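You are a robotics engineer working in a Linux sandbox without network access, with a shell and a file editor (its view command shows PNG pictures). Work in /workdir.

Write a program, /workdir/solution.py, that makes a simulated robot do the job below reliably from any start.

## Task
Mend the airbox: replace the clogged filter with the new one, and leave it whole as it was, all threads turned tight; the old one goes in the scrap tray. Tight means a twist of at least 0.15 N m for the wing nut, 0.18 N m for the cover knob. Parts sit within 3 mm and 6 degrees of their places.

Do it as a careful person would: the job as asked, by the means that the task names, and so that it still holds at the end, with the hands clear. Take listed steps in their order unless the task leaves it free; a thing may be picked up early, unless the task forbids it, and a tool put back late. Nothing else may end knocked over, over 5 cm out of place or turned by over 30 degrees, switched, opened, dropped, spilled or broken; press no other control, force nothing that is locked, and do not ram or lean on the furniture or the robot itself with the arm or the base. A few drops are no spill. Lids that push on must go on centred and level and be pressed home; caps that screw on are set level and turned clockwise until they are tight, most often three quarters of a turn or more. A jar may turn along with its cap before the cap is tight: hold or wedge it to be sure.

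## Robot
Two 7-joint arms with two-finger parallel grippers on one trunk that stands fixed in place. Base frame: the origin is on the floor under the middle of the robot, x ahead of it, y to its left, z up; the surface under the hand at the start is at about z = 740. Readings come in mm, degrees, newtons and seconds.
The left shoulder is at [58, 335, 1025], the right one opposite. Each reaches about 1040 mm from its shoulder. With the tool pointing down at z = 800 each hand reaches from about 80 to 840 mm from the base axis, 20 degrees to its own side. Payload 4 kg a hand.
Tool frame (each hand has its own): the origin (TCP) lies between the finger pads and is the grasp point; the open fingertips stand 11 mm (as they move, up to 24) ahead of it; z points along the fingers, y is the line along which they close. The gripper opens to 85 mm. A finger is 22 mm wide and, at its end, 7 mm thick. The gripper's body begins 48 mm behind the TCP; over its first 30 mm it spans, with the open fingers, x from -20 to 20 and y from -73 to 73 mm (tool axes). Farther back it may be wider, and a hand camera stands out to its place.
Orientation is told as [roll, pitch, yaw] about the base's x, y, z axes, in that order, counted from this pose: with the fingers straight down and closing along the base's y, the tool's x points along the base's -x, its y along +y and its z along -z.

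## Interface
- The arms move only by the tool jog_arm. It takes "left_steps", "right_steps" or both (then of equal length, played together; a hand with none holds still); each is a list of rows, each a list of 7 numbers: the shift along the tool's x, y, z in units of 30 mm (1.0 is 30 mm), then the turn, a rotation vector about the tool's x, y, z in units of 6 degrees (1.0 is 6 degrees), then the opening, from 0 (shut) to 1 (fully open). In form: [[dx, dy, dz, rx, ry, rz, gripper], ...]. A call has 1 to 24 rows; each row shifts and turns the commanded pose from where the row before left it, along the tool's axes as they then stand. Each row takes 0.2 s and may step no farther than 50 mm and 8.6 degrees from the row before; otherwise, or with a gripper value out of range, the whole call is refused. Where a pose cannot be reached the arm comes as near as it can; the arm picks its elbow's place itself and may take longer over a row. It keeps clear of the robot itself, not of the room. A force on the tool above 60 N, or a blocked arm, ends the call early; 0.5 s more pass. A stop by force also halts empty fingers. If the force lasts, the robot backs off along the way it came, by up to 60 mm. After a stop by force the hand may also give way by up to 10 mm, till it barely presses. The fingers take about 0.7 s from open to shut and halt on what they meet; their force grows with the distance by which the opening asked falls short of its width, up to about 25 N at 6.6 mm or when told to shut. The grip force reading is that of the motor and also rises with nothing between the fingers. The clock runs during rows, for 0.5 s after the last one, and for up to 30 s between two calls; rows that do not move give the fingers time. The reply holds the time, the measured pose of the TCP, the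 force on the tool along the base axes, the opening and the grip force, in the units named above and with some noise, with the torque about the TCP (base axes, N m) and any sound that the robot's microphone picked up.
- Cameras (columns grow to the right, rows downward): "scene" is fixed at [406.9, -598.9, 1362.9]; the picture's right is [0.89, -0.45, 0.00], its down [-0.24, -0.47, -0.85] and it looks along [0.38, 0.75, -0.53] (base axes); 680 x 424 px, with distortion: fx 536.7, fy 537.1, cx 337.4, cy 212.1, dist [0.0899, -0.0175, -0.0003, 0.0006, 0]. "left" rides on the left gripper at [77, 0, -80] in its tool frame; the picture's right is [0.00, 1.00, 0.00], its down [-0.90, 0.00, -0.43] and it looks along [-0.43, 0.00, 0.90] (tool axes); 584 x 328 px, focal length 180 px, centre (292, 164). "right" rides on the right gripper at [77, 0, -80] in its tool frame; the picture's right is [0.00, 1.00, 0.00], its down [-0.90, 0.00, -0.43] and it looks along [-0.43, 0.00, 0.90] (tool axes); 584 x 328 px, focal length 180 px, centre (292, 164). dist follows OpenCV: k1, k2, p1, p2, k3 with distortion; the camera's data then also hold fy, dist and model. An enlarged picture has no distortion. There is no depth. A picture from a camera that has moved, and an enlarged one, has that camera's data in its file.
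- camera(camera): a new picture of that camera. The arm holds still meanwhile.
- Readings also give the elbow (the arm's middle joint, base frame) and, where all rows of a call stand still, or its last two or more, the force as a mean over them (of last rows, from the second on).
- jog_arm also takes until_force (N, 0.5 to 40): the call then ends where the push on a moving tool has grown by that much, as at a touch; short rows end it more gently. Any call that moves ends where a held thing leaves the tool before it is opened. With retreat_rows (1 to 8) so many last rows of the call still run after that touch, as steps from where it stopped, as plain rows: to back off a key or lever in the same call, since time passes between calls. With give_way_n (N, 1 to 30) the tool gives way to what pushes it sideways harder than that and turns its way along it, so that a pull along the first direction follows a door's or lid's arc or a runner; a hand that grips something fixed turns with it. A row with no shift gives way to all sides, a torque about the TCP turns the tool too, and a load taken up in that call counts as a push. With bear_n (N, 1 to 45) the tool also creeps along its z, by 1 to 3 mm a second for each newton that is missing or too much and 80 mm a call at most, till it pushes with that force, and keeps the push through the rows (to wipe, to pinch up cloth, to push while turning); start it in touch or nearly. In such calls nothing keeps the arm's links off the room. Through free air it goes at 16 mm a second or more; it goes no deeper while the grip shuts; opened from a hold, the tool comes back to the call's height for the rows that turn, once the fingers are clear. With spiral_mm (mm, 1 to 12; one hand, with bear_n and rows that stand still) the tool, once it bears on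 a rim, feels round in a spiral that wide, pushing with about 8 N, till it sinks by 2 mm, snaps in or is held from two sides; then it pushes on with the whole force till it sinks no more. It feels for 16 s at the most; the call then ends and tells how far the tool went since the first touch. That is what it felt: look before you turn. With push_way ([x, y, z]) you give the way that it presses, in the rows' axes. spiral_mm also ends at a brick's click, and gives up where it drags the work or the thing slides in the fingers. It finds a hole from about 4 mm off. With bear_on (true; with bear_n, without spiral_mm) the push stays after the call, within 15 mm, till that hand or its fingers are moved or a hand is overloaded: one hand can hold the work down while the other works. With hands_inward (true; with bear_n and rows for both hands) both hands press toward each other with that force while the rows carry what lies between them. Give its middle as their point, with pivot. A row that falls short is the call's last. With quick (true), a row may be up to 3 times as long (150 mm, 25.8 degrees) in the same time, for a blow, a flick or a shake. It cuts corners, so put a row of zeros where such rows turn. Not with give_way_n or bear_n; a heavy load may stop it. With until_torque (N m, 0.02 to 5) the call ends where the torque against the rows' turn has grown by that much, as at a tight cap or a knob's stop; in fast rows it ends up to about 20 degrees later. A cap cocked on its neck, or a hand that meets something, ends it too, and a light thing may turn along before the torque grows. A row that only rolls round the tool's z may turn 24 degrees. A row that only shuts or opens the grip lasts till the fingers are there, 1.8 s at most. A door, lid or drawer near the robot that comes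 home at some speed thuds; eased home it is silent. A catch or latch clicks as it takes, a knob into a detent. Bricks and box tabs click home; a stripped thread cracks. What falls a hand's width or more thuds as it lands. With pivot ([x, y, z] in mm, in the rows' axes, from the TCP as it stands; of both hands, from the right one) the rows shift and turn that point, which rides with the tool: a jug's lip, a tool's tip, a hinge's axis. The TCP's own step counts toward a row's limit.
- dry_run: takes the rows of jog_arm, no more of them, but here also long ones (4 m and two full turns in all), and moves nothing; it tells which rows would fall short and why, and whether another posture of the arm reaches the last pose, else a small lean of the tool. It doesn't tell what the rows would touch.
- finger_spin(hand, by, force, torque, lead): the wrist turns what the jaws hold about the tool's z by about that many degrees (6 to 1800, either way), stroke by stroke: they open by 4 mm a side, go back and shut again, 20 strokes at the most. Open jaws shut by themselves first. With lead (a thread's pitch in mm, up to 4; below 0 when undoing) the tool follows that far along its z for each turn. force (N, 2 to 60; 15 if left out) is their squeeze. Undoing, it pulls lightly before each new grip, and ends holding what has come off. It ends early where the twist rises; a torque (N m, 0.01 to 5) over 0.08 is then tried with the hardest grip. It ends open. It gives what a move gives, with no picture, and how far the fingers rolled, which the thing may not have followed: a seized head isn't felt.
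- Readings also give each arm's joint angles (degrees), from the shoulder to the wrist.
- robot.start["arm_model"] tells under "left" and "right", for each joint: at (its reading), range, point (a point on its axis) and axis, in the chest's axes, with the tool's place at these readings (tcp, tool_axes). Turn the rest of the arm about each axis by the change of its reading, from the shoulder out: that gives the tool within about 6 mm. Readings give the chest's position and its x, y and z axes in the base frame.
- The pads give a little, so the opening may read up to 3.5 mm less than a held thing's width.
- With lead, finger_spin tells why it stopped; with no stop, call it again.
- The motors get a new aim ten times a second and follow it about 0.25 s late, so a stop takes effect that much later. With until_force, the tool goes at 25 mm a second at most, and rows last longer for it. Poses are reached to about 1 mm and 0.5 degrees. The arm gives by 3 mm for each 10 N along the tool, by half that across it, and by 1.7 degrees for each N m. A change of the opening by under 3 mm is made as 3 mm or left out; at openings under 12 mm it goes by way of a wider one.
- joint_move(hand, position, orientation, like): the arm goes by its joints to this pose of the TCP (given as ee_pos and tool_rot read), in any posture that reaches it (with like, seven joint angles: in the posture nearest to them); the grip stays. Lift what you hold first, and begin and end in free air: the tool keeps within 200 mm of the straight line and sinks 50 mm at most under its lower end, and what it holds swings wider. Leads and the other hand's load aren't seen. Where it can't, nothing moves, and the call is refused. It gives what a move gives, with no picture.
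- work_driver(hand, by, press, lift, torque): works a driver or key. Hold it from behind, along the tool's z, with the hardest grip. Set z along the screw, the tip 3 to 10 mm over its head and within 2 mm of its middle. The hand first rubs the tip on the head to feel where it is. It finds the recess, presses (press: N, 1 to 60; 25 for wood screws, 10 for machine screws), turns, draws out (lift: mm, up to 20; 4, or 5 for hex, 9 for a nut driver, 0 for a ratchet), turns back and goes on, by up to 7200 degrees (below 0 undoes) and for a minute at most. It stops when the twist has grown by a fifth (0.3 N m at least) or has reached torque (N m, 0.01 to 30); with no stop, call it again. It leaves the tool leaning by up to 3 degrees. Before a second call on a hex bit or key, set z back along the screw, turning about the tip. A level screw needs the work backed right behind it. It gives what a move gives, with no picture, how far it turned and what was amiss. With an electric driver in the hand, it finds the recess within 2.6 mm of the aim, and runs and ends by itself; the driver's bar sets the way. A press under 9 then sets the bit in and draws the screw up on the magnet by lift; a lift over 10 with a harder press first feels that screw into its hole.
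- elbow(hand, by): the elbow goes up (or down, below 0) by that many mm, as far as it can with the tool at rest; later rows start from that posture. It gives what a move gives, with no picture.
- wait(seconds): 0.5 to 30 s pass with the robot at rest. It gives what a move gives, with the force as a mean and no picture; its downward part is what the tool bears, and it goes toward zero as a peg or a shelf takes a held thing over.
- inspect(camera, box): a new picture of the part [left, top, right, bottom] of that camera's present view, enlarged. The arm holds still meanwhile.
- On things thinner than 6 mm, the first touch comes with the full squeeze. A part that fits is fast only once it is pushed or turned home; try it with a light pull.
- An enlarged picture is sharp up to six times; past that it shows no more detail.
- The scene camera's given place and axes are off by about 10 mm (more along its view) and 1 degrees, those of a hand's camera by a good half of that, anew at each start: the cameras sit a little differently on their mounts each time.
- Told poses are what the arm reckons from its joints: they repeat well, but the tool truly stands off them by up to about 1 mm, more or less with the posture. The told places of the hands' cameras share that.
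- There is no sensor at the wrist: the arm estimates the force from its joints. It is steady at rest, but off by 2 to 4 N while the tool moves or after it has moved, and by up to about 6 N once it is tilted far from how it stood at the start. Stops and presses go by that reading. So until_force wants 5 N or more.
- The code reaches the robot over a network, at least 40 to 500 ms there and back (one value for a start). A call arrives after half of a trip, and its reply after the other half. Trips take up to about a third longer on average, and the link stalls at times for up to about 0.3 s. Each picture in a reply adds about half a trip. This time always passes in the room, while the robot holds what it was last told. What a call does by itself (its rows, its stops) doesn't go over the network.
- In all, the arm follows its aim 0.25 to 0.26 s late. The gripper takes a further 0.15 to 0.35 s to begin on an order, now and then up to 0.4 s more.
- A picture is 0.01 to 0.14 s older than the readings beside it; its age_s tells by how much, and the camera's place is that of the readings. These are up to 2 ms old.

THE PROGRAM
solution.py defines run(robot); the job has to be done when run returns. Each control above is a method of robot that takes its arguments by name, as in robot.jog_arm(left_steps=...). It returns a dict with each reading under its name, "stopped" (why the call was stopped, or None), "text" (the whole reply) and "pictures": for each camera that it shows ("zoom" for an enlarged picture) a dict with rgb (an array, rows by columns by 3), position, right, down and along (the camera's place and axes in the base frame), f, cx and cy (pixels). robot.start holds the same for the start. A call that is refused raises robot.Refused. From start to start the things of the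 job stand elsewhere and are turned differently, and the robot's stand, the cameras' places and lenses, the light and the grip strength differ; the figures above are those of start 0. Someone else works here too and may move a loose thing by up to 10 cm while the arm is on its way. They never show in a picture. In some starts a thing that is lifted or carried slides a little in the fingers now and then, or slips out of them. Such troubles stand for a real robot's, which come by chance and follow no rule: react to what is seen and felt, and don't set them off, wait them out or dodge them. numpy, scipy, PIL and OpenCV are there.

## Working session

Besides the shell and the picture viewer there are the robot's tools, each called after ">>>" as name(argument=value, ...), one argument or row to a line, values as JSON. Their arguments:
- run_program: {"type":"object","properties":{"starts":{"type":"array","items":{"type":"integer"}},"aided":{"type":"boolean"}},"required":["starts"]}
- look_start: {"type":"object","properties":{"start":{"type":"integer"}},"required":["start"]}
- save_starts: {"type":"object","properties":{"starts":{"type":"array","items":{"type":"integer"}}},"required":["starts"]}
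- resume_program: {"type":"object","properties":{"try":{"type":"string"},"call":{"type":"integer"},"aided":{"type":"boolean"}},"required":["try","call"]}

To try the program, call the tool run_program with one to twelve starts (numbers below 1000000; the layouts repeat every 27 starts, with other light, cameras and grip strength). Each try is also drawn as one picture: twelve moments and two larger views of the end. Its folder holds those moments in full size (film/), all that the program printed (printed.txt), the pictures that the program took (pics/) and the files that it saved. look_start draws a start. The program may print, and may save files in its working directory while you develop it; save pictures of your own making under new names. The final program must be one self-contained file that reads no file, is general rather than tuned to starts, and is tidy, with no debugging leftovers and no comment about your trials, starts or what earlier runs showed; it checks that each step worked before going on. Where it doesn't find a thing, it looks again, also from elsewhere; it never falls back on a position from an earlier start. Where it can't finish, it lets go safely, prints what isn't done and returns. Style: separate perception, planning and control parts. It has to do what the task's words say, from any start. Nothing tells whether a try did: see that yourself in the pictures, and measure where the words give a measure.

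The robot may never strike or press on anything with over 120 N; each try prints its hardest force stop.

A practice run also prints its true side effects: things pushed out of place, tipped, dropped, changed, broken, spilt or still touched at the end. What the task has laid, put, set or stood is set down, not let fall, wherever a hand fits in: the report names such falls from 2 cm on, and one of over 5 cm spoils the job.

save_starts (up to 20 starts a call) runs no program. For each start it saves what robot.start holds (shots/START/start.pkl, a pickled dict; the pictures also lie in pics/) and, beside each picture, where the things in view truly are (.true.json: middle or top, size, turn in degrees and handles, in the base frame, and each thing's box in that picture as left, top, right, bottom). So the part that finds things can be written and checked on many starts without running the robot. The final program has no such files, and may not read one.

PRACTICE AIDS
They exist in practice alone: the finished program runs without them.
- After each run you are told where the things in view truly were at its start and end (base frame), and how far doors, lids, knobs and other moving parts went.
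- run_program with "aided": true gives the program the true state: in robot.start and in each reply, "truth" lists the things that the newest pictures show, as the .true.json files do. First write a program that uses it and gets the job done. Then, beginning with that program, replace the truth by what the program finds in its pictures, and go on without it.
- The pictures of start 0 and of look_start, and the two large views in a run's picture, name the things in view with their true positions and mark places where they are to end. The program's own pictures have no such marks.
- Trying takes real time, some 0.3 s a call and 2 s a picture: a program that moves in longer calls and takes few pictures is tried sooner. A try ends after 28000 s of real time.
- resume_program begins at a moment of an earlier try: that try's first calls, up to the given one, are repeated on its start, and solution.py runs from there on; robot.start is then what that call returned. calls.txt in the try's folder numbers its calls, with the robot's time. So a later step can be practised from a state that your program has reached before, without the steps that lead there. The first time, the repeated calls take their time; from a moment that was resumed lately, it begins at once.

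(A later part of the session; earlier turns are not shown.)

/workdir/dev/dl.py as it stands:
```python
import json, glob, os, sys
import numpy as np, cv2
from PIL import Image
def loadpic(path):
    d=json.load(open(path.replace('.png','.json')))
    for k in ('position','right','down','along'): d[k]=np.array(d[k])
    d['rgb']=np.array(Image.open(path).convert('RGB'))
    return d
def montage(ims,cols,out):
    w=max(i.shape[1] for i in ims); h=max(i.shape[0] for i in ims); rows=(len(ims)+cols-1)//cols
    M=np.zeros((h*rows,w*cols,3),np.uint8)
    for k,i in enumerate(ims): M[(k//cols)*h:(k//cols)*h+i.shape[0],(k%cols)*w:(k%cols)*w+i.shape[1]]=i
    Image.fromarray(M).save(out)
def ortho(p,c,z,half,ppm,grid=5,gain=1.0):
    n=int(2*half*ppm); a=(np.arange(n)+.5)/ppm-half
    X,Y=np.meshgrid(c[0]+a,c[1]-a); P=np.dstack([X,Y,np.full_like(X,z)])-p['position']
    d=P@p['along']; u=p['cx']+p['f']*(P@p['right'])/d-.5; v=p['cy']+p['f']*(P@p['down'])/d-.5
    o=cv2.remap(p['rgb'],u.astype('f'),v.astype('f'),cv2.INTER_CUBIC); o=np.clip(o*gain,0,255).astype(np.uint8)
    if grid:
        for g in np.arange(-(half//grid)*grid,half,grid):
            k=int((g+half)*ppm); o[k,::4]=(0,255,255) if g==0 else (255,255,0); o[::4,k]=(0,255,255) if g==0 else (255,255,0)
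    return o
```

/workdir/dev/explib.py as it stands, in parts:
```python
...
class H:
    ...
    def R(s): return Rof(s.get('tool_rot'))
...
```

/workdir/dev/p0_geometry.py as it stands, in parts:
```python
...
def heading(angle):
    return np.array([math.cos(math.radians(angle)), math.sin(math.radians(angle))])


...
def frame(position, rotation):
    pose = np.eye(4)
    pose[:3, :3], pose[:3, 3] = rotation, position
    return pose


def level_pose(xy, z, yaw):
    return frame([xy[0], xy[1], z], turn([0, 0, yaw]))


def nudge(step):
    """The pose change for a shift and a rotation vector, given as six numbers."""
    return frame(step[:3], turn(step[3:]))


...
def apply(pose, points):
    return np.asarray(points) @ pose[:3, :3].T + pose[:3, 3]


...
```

View /tmp/o.png

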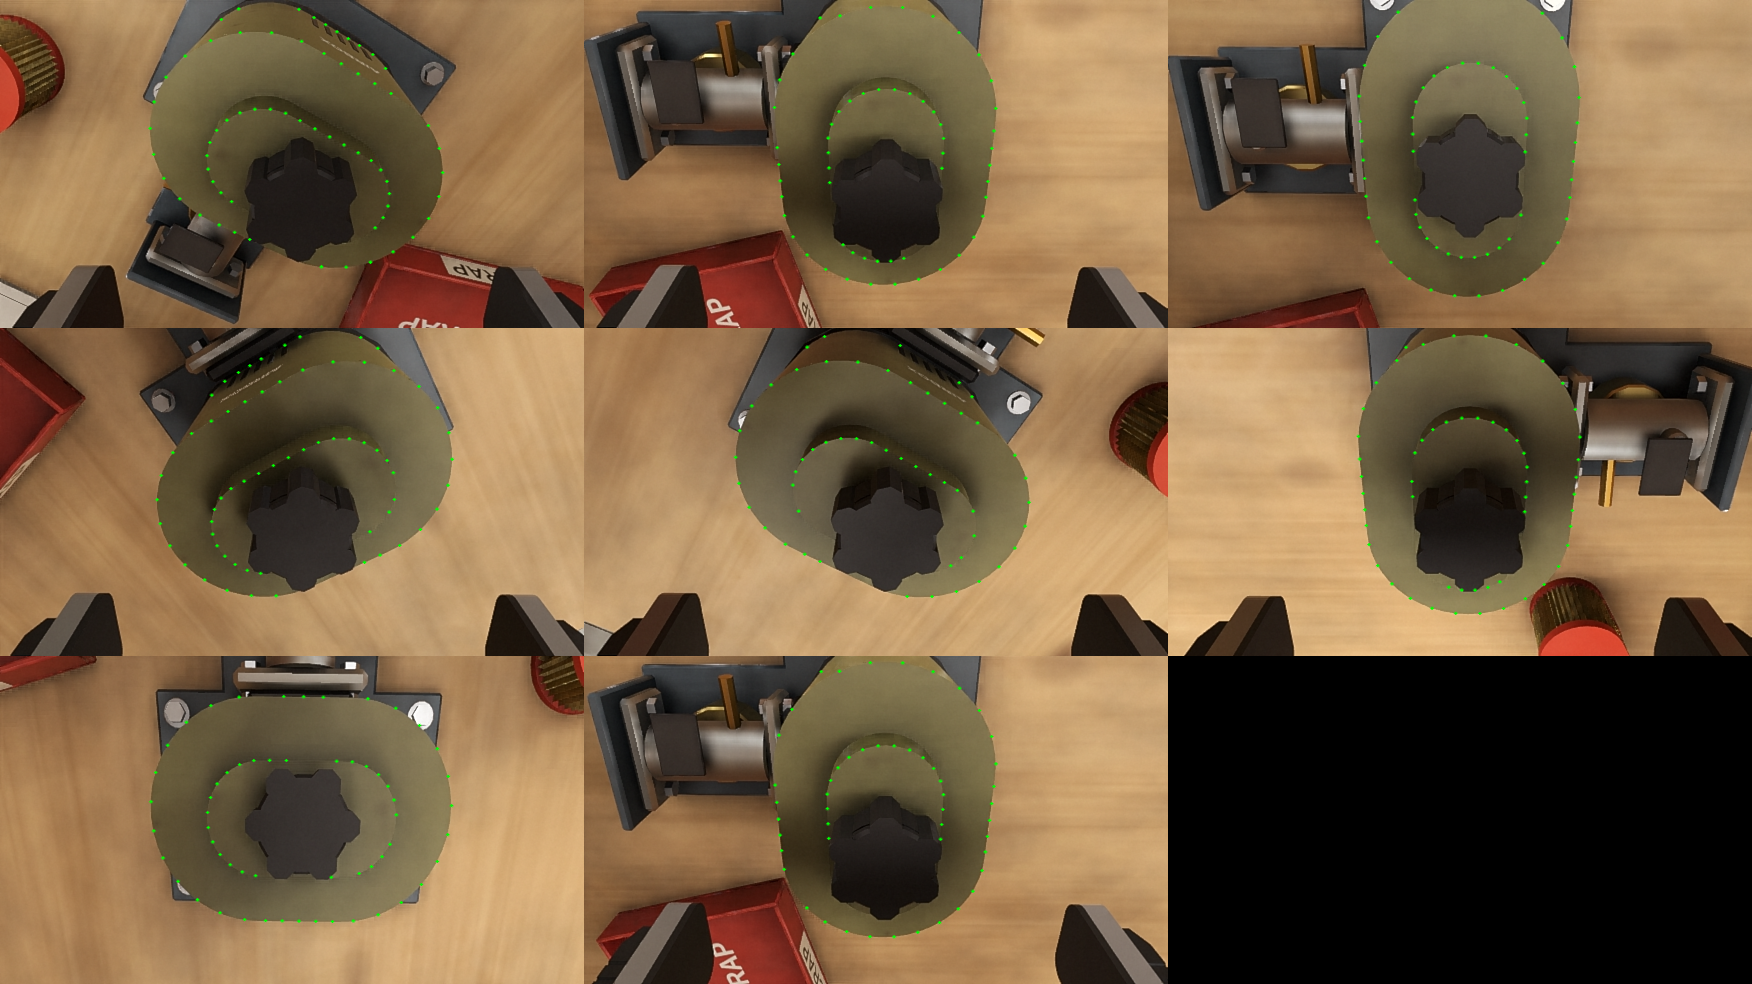

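```bash
cd /workdir/dev; cat > cal1.py <<'EOF'
exec(open('p0_geometry.py').read())
from dl import *
v=np.load('cal0.npy')
def cp(path):
    p=loadpic(path); R=np.column_stack([p['right'],p['down'],p['along']]); u,_,w=np.linalg.svd(R); C=frame(p['position'],u@w)@nudge(v[:6])
    p['position']=C[:3,3]; p['right'],p['down'],p['along']=C[:3,:3].T; return p
if __name__=='__main__':
    ims=[ortho(cp('../runs/013_start0/pics/039_zoom.png'),(600.05,49.8),888,21,14,2,2.0),
     ortho(cp('../runs/013_start0/pics/018_zoom.png'),(600.05,49.8),888,21,14,2,2.0),
     ortho(cp('../runs/006_start0/pics/042_zoom.png'),(500,200),760,21,14,2,2.0),
     ortho(cp('../runs/008_start0/pics/119_zoom.png'),(420,200),750,21,14,2,1),
     ortho(cp('../runs/008_start0/pics/119_zoom.png'),(420,200),758,21,14,2,1),
     ortho(cp('../runs/008_start0/pics/138_zoom.png'),(421,300),750,24.5,12,2,1)]
    montage(ims,3,'/tmp/o.png')
    ims=[ortho(cp('../runs/008_start0/pics/164_zoom.png'),(600,50),z,100,3,10,1.5) for z in (746,770,774)]+[ortho(cp('../runs/013_start0/pics/033_left.png'),(660,50),z,100,3,10,1.5) for z in (746,815)]+[ortho(cp('../runs/008_start0/pics/142_zoom.png'),(600,50),820,50,6,5,1.5)]
    montage(ims,3,'/tmp/o2.png')
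EOF
python3 cal1.py
```

```text
(no output)
```

View /tmp/o.png

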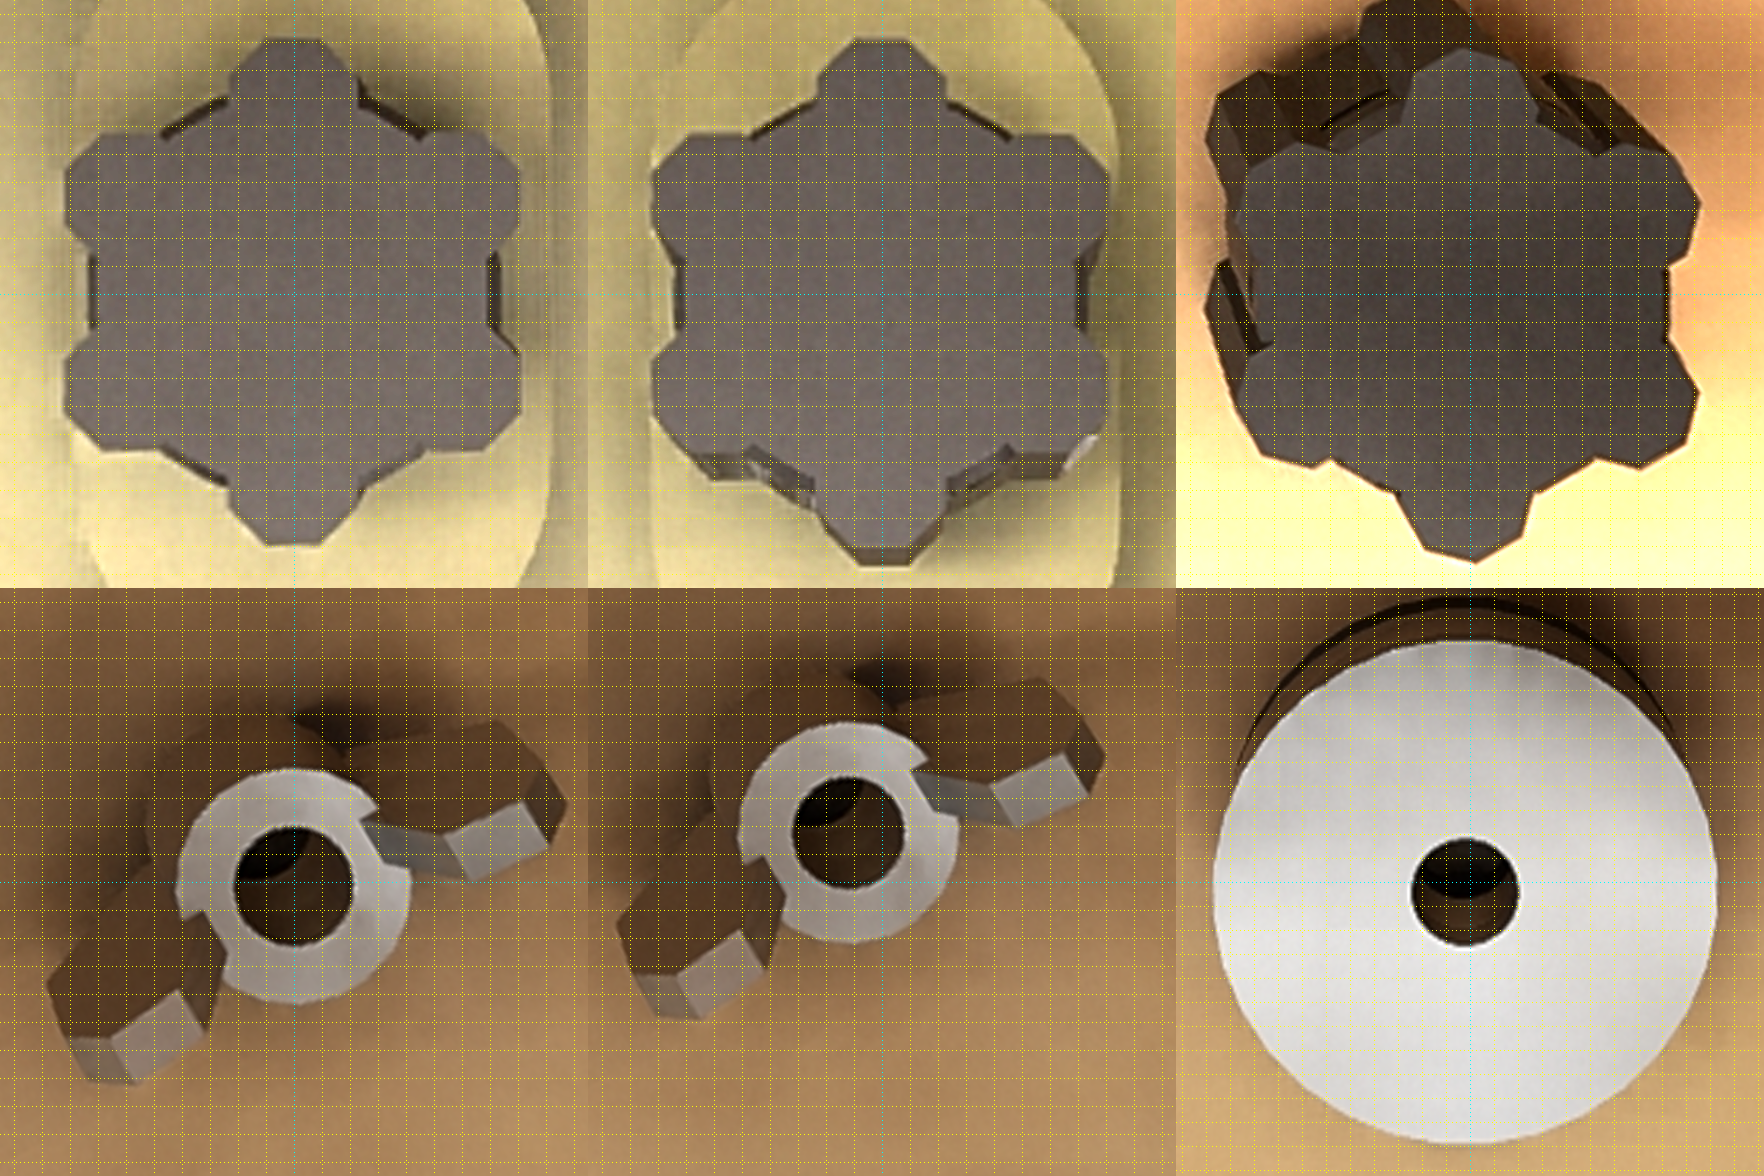

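View /tmp/o2.png

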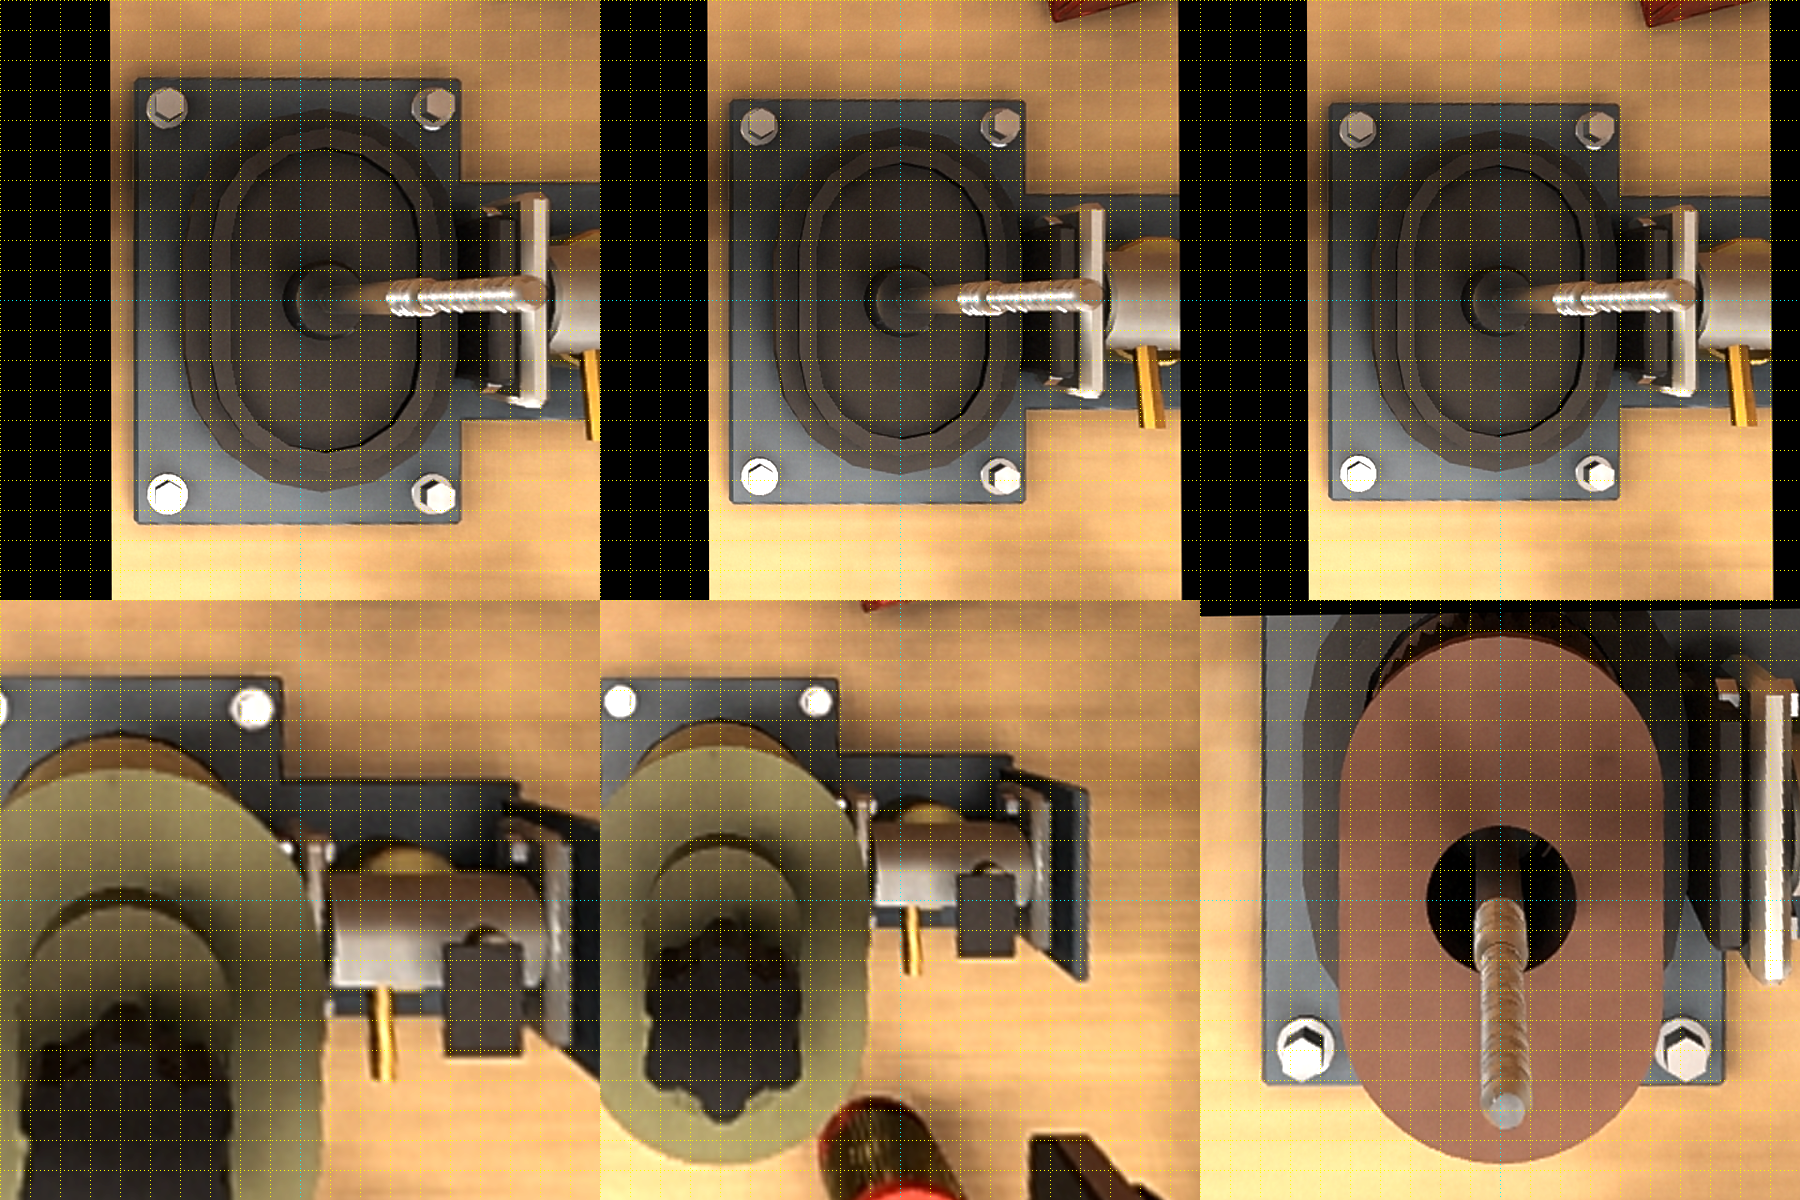

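```bash
cd /workdir/dev; cat > cal2.py <<'EOF'
exec(open('cal1.py').read().split("if __name__")[0])
def plane(p,O,U,V,half,ppm,grid,gain=1):
    n=int(2*half*ppm); a=(np.arange(n)+.5)/ppm-half
    A,B=np.meshgrid(a,-a); P=np.array(O)+A[...,None]*np.array(U)+B[...,None]*np.array(V)-p['position']
    d=P@p['along']; u=p['cx']+p['f']*(P@p['right'])/d-.5; w=p['cy']+p['f']*(P@p['down'])/d-.5
    o=cv2.remap(p['rgb'],u.astype('f'),w.astype('f'),cv2.INTER_CUBIC); o=np.clip(o*float(gain),0,255).astype(np.uint8)
    for g in np.arange(-(half//grid)*grid,half,grid):
        k=int((g+half)*ppm); o[k,::4]=(0,255,255) if g==0 else (255,255,0); o[::4,k]=(0,255,255) if g==0 else (255,255,0)
    return o
p=cp('../runs/008_start0/pics/119_zoom.png')
U=np.r_[heading(30),0]; N=np.r_[heading(120),0]
ims=[plane(p,np.array([420,199.7,750])+2*N,U,[0,0,1],21,14,2,1.6)]
p=cp('../runs/008_start0/pics/110_zoom.png'); print(p['position'],p['right'],p['along'])
G=frame(np.zeros(3),np.eye(3))
# hand frame from told camera
def hand(path):
    q=loadpic(path); R=np.column_stack([q['right'],q['down'],q['along']]); s=np.arctan2(77,160)
    y=-R[:,0]; d=R[:,1]; a=R[:,2]; th=math.atan2(.43,.9); z=-(a*math.cos(th)-d*math.sin(th)); x=a*math.sin(th)+d*math.cos(th)
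    return frame(q['position']+77*x-80*z,np.column_stack([x,np.cross(z,x),z]))
H=hand('../runs/008_start0/pics/110_zoom.png'); print(H.round(3))
ims.append(plane(p,apply(H,[-2,0,-12]),H[:3,1],H[:3,2],21,14,2,1.6))
import glob
for f in ['../runs/013_start0/pics/033_left.png','../runs/013_start0/pics/053_zoom.png','../runs/013_start0/pics/055_zoom.png','../runs/013_start0/pics/060_zoom.png']:
    p=cp(f); H=hand(f); ims.append(plane(p,apply(H,[-11,0,10]),H[:3,1],H[:3,2],73.5,4,10,1.6))
montage(ims,3,'/tmp/o.png')
p=cp('../runs/013_start0/pics/043_left.png'); q=cp('../runs/013_start0/pics/038_left.png'); r=cp('../runs/013_start0/pics/000_left.png')
montage([ortho(x,(710,248),770,110,2.6,10,1.2) for x in (p,q,r)],3,'/tmp/o2.png')
EOF
python3 cal2.py
```

```text
[535.45250726  83.46785289 986.58786004] [0.50564206 0.86263027 0.01396843] [ 0.36639743 -0.20005427 -0.90869754]
[[ 8.60000e-01  5.10000e-01 -4.00000e-03  6.00215e+02]
 [-5.10000e-01  8.60000e-01 -1.40000e-02  4.96250e+01]
 [-4.00000e-03  1.40000e-02  1.00000e+00  9.15006e+02]
 [ 0.00000e+00  0.00000e+00  0.00000e+00  1.00000e+00]]
```

View /tmp/o.png

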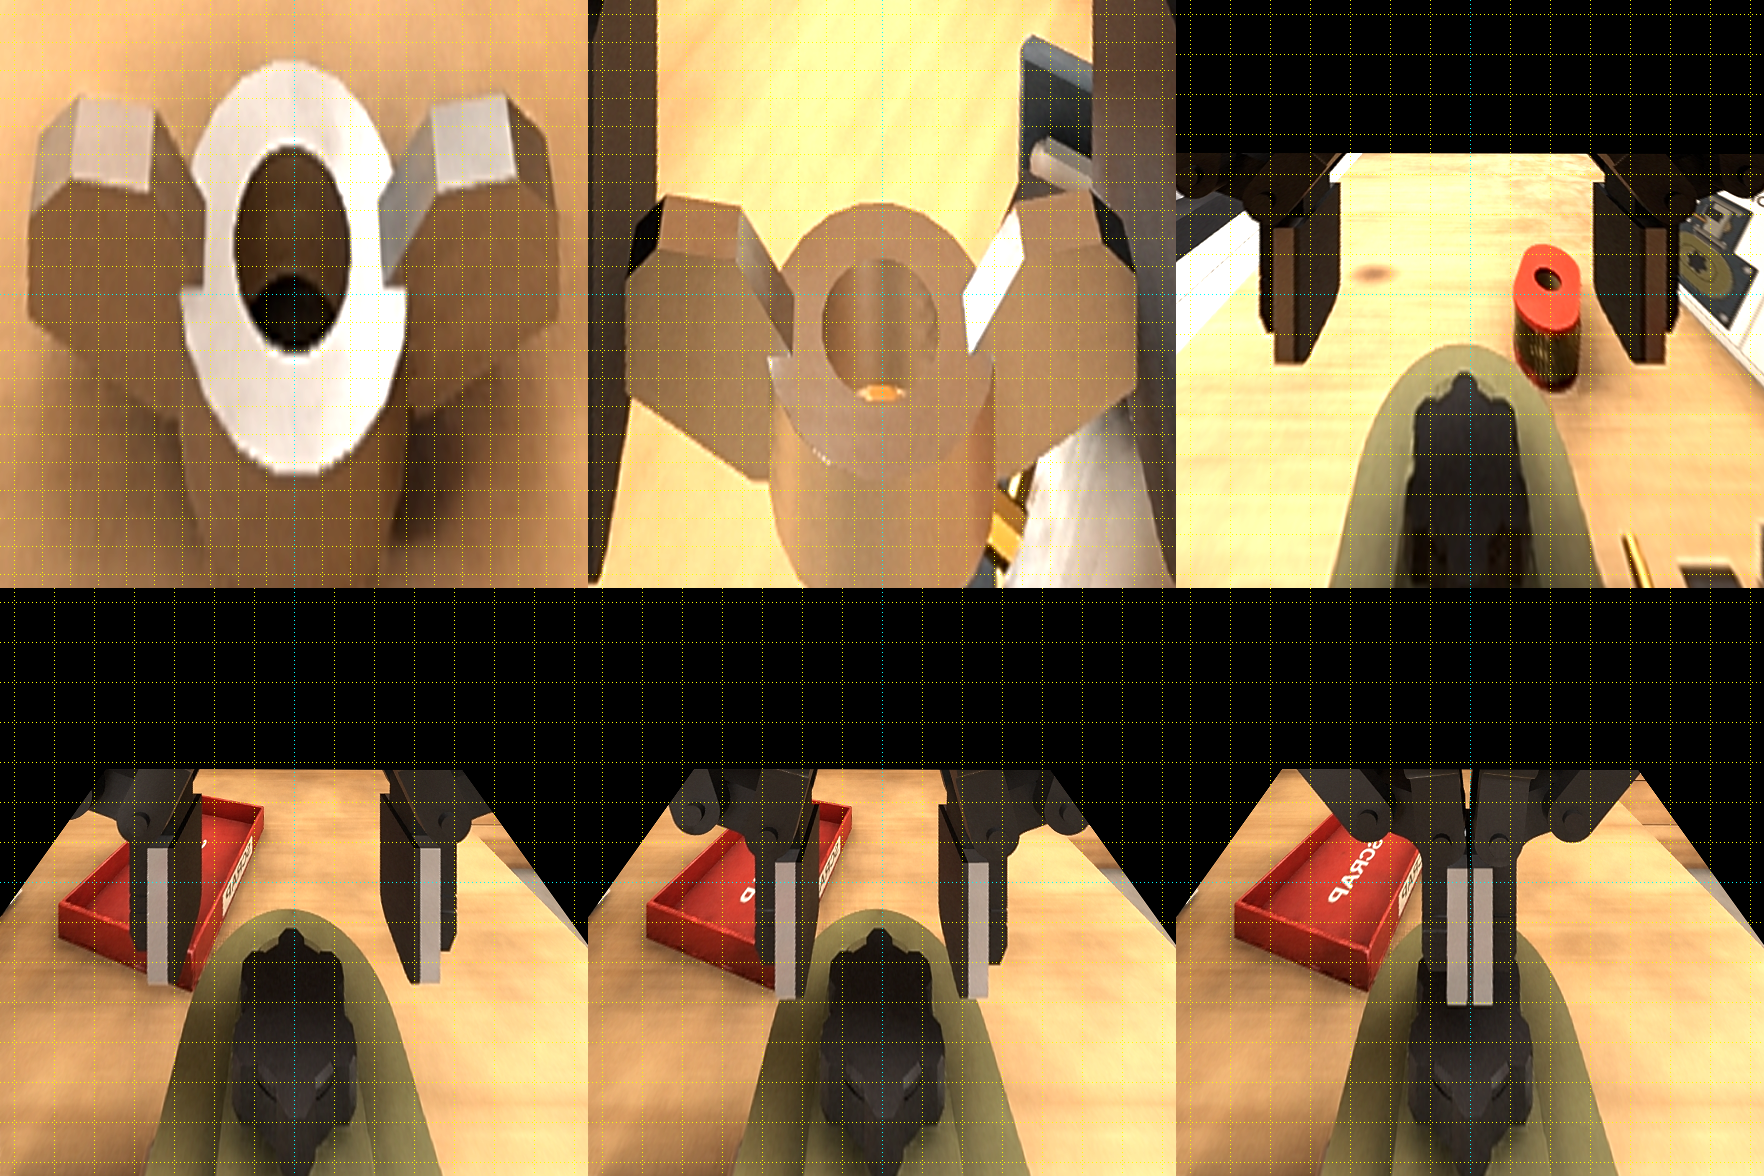

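View /tmp/o2.png

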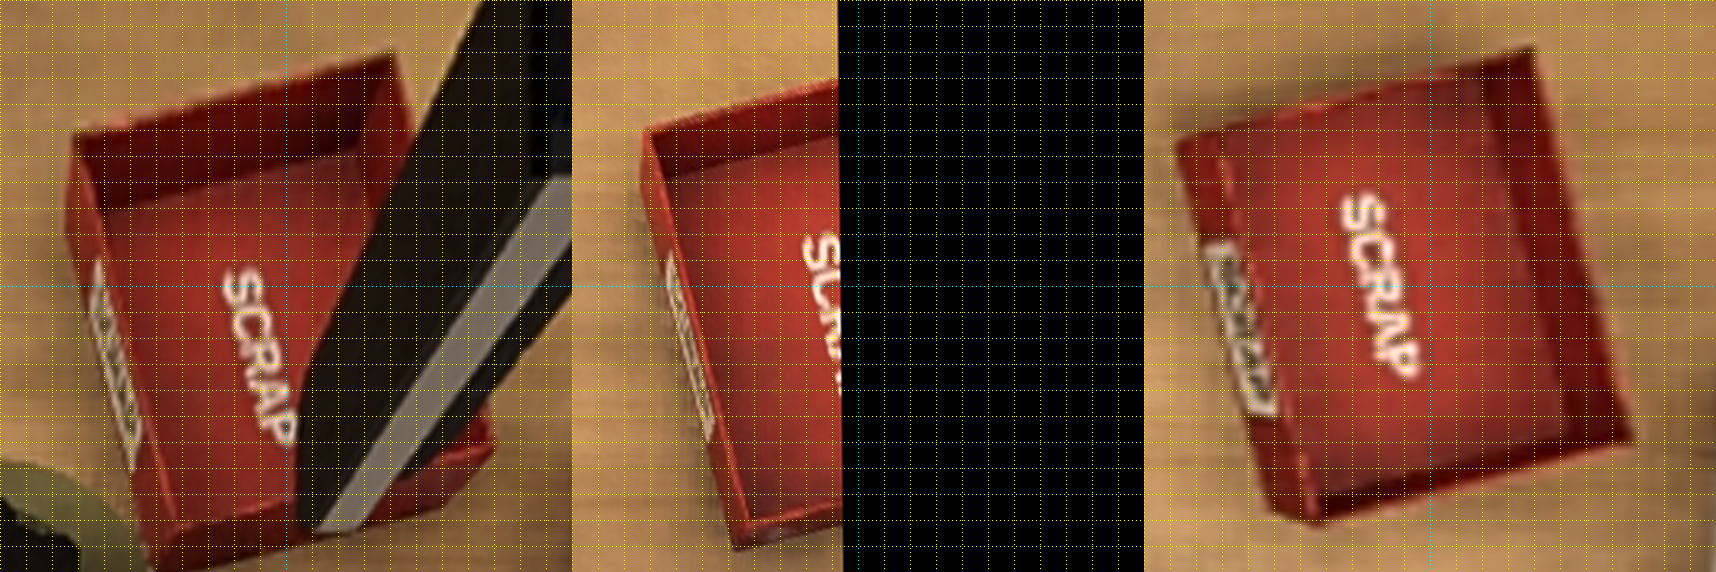

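>>> save_starts(
  starts=[27,28,29,30,31,32,33,34,35,36,37,38,39,40,41,42,43,60,87,114],
)

```text
shots/27: start.pkl, pics/000_scene.true.json, pics/000_right.true.json, pics/000_left.true.json
shots/28: start.pkl, pics/000_scene.true.json, pics/000_right.true.json, pics/000_left.true.json
shots/29: start.pkl, pics/000_scene.true.json, pics/000_right.true.json, pics/000_left.true.json
shots/30: start.pkl, pics/000_scene.true.json, pics/000_right.true.json, pics/000_left.true.json
shots/31: start.pkl, pics/000_scene.true.json, pics/000_right.true.json, pics/000_left.true.json
shots/32: start.pkl, pics/000_scene.true.json, pics/000_right.true.json, pics/000_left.true.json
shots/33: start.pkl, pics/000_scene.true.json, pics/000_right.true.json, pics/000_left.true.json
shots/34: start.pkl, pics/000_scene.true.json, pics/000_right.true.json, pics/000_left.true.json
shots/35: start.pkl, pics/000_scene.true.json, pics/000_right.true.json, pics/000_left.true.json
shots/36: start.pkl, pics/000_scene.true.json, pics/000_right.true.json, pics/000_left.true.json
shots/37: start.pkl, pics/000_scene.true.json, pics/000_right.true.json, pics/000_left.true.json
shots/38: start.pkl, pics/000_scene.true.json, pics/000_right.true.json, pics/000_left.true.json
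shots/39: start.pkl, pics/000_scene.true.json, pics/000_right.true.json, pics/000_left.true.json
shots/40: start.pkl, pics/000_scene.true.json, pics/000_right.true.json, pics/000_left.true.json
shots/41: start.pkl, pics/000_scene.true.json, pics/000_right.true.json, pics/000_left.true.json
shots/42: start.pkl, pics/000_scene.true.json, pics/000_right.true.json, pics/000_left.true.json
shots/43: start.pkl, pics/000_scene.true.json, pics/000_right.true.json, pics/000_left.true.json
shots/60: start.pkl, pics/000_scene.true.json, pics/000_right.true.json, pics/000_left.true.json
shots/87: start.pkl, pics/000_scene.true.json, pics/000_right.true.json, pics/000_left.true.json
shots/114: start.pkl, pics/000_scene.true.json, pics/000_right.true.json, pics/000_left.true.json
```

```bash
cd /workdir/dev; cat > col.py <<'EOF'
exec(open('p0_geometry.py').read())
from dl import *
import pickle
S=sorted(int(s) for s in os.listdir('../shots'))
def truth(s):
    T={}
    for c in ('scene','left','right'):
        for t in json.load(open(f'../shots/{s}/pics/000_{c}.true.json'))['things']:
            if 'centre' in t: T[t['name']]=t
    return T
if __name__=='__main__':
  st={k:[] for k in ('new filter','airbox cover','scrap tray','cover knob','wood')}
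  for s in S:
    T=truth(s); d=pickle.load(open(f'../shots/{s}/start.pkl','rb'))
    print(s,{k[:7]:(v['centre'][:2],v['yaw']) for k,v in T.items() if k!='cover knob'},d['left_ee_pos'],d['right_ee_pos'])
    for c in ('left','right'):
        p=loadpic(f'../shots/{s}/pics/000_{c}.png'); L=np.log(cv2.blur(p['rgb'].astype('f'),(2,2))+8)
        ch=np.dstack([L[...,0]-L[...,1],L[...,1]-L[...,2],L.mean(2)])
        w=ch[(ch[...,0]>.1)&(ch[...,1]>.15)&(ch[...,2]>4.2)]; w=np.median(w,0); st['wood'].append(w)
        for n,pts in (('new filter',[(30,0,25),(-30,0,25)]),('airbox cover',[(45,0,35),(-45,0,35)]),('scrap tray',[(50,30,-11),(-50,-30,-11)]),('cover knob',[(0,0,10)])):
            if n not in T: continue
            P=apply(level_pose(T[n]['centre'],T[n]['centre'][2],T[n]['yaw']),np.array(pts,float))-p['position']
            u=p['cx']+p['f']*(P@p['right'])/(P@p['along']); v=p['cy']+p['f']*(P@p['down'])/(P@p['along'])
            for a,b in zip(u,v):
                if 5<a<579 and 5<b<215: st[n].append(ch[int(b),int(a)]-w)
  for k,v in st.items(): print(k,len(v)); print(np.percentile(v,[0,3,10,25,50,75,90,97,100],axis=0).T.round(2))
  montage([loadpic(f'../shots/{s}/pics/000_{c}.png')['rgb'] for s in (1,3,6,9,12,33) for c in ('left','right')],4,'/tmp/o.png')
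EOF
python3 col.py
```

```text
0 {'new fil': ([681.0, -111.0], -61.0), 'airbox ': ([600.0, 50.0], -90.0), 'scrap t': ([710.0, 248.0], -75.0)} [486.7, 241.2, 1068.0] [430.7, -162.3, 1075.1]
1 {'new fil': ([616.0, -230.0], -17.0), 'airbox ': ([650.0, 0.0], -90.0), 'scrap t': ([635.0, 250.0], -54.0)} [415.7, 196.4, 1075.3] [420.3, -186.3, 1088.3]
2 {'new fil': ([496.0, -143.0], -13.0), 'airbox ': ([600.0, 0.0], -90.0), 'scrap t': ([623.0, 206.0], -119.0)} [425.0, 175.5, 1142.5] [486.7, -242.3, 1066.3]
3 {'new fil': ([779.0, -283.0], -173.0), 'airbox ': ([650.0, 0.0], -90.0), 'scrap t': ([676.0, 203.0], -108.0)} [434.7, 150.6, 1113.0] [428.1, -167.5, 1071.8]
4 {'new fil': ([648.0, -74.0], -37.0), 'airbox ': ([600.0, 100.0], -90.0)} [395.0, 235.6, 1145.2] [453.3, -75.4, 1111.7]
5 {'new fil': ([472.0, -18.0], 122.0), 'airbox ': ([600.0, 0.0], -90.0), 'scrap t': ([471.0, 183.0], -83.0)} [474.9, 265.3, 1076.8] [358.2, -114.4, 1166.1]
6 {'new fil': ([802.0, 268.0], 24.0), 'airbox ': ([566.0, 424.0], -45.0), 'scrap t': ([478.0, 659.0], -55.0)} [416.1, 453.9, 1134.7] [369.1, 72.2, 1070.2]
7 {'new fil': ([504.0, -309.0], -148.0), 'airbox ': ([650.0, -50.0], -90.0)} [419.9, 188.0, 1117.9] [470.7, -270.6, 1077.4]
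8 {'new fil': ([542.0, 5.0], 167.0), 'airbox ': ([650.0, 50.0], -90.0), 'scrap t': ([608.0, 256.0], -111.0)} [410.4, 207.1, 1128.0] [448.1, -102.6, 1117.6]
9 {'new fil': ([614.0, -378.0], 7.0), 'airbox ': ([600.0, -100.0], -90.0), 'scrap t': ([651.0, 144.0], -74.0)} [455.0, 64.9, 1115.9] [409.2, -209.7, 1169.5]
10 {'new fil': ([493.0, -169.0], 26.0), 'airbox ': ([600.0, -50.0], -90.0), 'scrap t': ([468.0, 167.0], -117.0)} [429.7, 165.5, 1122.6] [418.6, -189.9, 1129.4]
11 {'new fil': ([499.0, 40.0], -176.0), 'airbox ': ([650.0, 100.0], -90.0), 'scrap t': ([644.0, 351.0], -95.0)} [456.8, 382.4, 1098.8] [374.8, -33.9, 1125.4]
12 {'new fil': ([579.0, -227.0], 12.0), 'airbox ': ([600.0, -50.0], -90.0), 'scrap t': ([683.0, 160.0], -98.0)} [443.4, 121.8, 1071.1] [464.0, -281.6, 1096.1]
13 {'new fil': ([611.0, -232.0], 120.0), 'airbox ': ([600.0, 0.0], -90.0), 'scrap t': ([489.0, 236.0], -82.0)} [404.8, 216.7, 1102.8] [415.7, -197.6, 1086.3]
14 {'new fil': ([446.0, -125.0], 144.0), 'airbox ': ([600.0, -50.0], -90.0), 'scrap t': ([565.0, 195.0], -83.0)} [435.1, 148.5, 1138.5] [417.4, -192.2, 1125.5]
15 {'new fil': ([725.0, -233.0], -72.0), 'airbox ': ([650.0, 0.0], -90.0)} [426.2, 172.4, 1081.2] [416.5, -196.3, 1143.8]
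16 {'new fil': ([579.0, -177.0], 50.0), 'airbox ': ([650.0, 0.0], -90.0)} [414.0, 199.4, 1153.8] [426.3, -172.2, 1069.0]
27 {'new fil': ([681.0, -111.0], -61.0), 'airbox ': ([600.0, 50.0], -90.0), 'scrap t': ([710.0, 248.0], -75.0)} [456.4, 293.4, 1095.4] [350.8, -137.7, 1162.7]
28 {'new fil': ([616.0, -230.0], -17.0), 'airbox ': ([650.0, 0.0], -90.0)} [432.8, 155.4, 1139.8] [424.3, -177.6, 1135.6]
29 {'new fil': ([496.0, -143.0], -13.0), 'airbox ': ([600.0, 0.0], -90.0), 'scrap t': ([623.0, 206.0], -119.0)} [431.1, 159.2, 1131.7] [420.2, -186.1, 1151.2]
30 {'new fil': ([779.0, -283.0], -173.0), 'airbox ': ([650.0, 0.0], -90.0)} [425.9, 173.7, 1127.6] [427.0, -173.7, 1075.6]
31 {'new fil': ([648.0, -74.0], -37.0), 'airbox ': ([600.0, 100.0], -90.0)} [396.4, 232.2, 1158.8] [373.5, -45.2, 1099.1]
32 {'new fil': ([472.0, -18.0], 122.0), 'airbox ': ([600.0, 0.0], -90.0), 'scrap t': ([471.0, 183.0], -83.0)} [409.5, 208.3, 1166.7] [424.8, -177.0, 1140.3]
33 {'new fil': ([802.0, 268.0], 24.0), 'airbox ': ([566.0, 424.0], -45.0), 'scrap t': ([478.0, 659.0], -55.0)} [399.3, 483.5, 1118.0] [376.2, 5.9, 1042.6]
34 {'new fil': ([504.0, -309.0], -148.0), 'airbox ': ([650.0, -50.0], -90.0)} [447.8, 104.8, 1103.0] [422.7, -180.3, 1090.9]
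35 {'new fil': ([542.0, 5.0], 167.0), 'airbox ': ([650.0, 50.0], -90.0), 'scrap t': ([608.0, 256.0], -111.0)} [467.7, 276.5, 1090.5] [362.2, -102.5, 1141.3]
36 {'new fil': ([614.0, -378.0], 7.0), 'airbox ': ([600.0, -100.0], -90.0)} [359.0, 111.6, 1155.2] [429.0, -332.9, 1128.5]
37 {'new fil': ([493.0, -169.0], 26.0), 'airbox ': ([600.0, -50.0], -90.0), 'scrap t': ([468.0, 167.0], -117.0)} [437.8, 139.6, 1078.4] [405.1, -218.7, 1148.5]
38 {'new fil': ([499.0, 40.0], -176.0), 'airbox ': ([650.0, 100.0], -90.0), 'scrap t': ([644.0, 351.0], -95.0)} [442.9, 316.1, 1075.1] [368.2, -74.7, 1159.4]
39 {'new fil': ([579.0, -227.0], 12.0), 'airbox ': ([600.0, -50.0], -90.0), 'scrap t': ([683.0, 160.0], -98.0)} [418.9, 188.8, 1098.0] [343.3, -153.3, 1167.2]
40 {'new fil': ([611.0, -232.0], 120.0), 'airbox ': ([600.0, 0.0], -90.0), 'scrap t': ([489.0, 236.0], -82.0)} [433.3, 153.9, 1069.8] [480.0, -257.2, 1085.8]
41 {'new fil': ([446.0, -125.0], 144.0), 'airbox ': ([600.0, -50.0], -90.0)} [337.2, 166.6, 1170.2] [435.3, -148.3, 1122.5]
42 {'new fil': ([725.0, -233.0], -72.0), 'airbox ': ([650.0, 0.0], -90.0)} [422.3, 182.1, 1100.9] [404.9, -218.0, 1097.8]
43 {'new fil': ([579.0, -177.0], 50.0), 'airbox ': ([650.0, 0.0], -90.0)} [405.4, 216.6, 1090.9] [422.9, -181.9, 1139.8]
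60 {'new fil': ([802.0, 268.0], 24.0), 'airbox ': ([566.0, 424.0], -45.0), 'scrap t': ([478.0, 659.0], -55.0), 'leaflet': ([719.0, 716.0], -42.0)} [417.3, 602.5, 1073.8] [373.0, 47.4, 1043.1]
87 {'new fil': ([802.0, 268.0], 24.0), 'airbox ': ([566.0, 424.0], -45.0), 'scrap t': ([478.0, 659.0], -55.0)} [367.1, 508.5, 1145.0] [369.5, 70.1, 1136.0]
114 {'new fil': ([802.0, 268.0], 24.0), 'airbox ': ([566.0, 424.0], -45.0), 'scrap t': ([477.0, 659.0], -55.0), 'leaflet': ([719.0, 716.0], -42.0)} [441.1, 608.5, 1043.1] [375.5, 10.2, 1042.3]
new filter 110
[[ 0.5   0.6   0.64  0.66  0.69  0.73  0.76  0.77  0.85]
 [-0.12 -0.11 -0.1  -0.08 -0.07 -0.04 -0.02  0.    0.2 ]
 [-0.63 -0.46 -0.38 -0.33 -0.26 -0.21 -0.15 -0.07 -0.04]]
airbox cover 108
[[-0.23 -0.21 -0.19 -0.18 -0.15 -0.13 -0.11  0.02  0.1 ]
 [-0.35 -0.34 -0.18 -0.03  0.01  0.03  0.05  0.08  0.09]
 [-1.65 -1.44 -0.4  -0.26 -0.17 -0.09 -0.03  0.03  0.07]]
scrap tray 96
[[-0.09  0.28  0.47  0.6   0.69  0.77  0.83  0.91  1.07]
 [-0.29 -0.28 -0.24 -0.22 -0.19 -0.16 -0.12 -0.05  0.09]
 [-1.15 -1.03 -0.75 -0.61 -0.48 -0.36 -0.22 -0.12 -0.06]]
cover knob 29
[[-0.21 -0.2  -0.19 -0.18 -0.15 -0.12 -0.09 -0.05 -0.01]
 [-0.37 -0.36 -0.35 -0.35 -0.32 -0.3  -0.27 -0.23 -0.09]
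 [-1.51 -1.27 -1.03 -0.88 -0.72 -0.63 -0.59 -0.53 -0.28]]
wood 74
[[0.16 0.18 0.19 0.21 0.23 0.26 0.27 0.29 0.33]
 [0.31 0.31 0.33 0.35 0.37 0.39 0.4  0.41 0.42]
 [4.65 4.69 4.74 4.78 4.86 4.97 5.06 5.11 5.23]]
```

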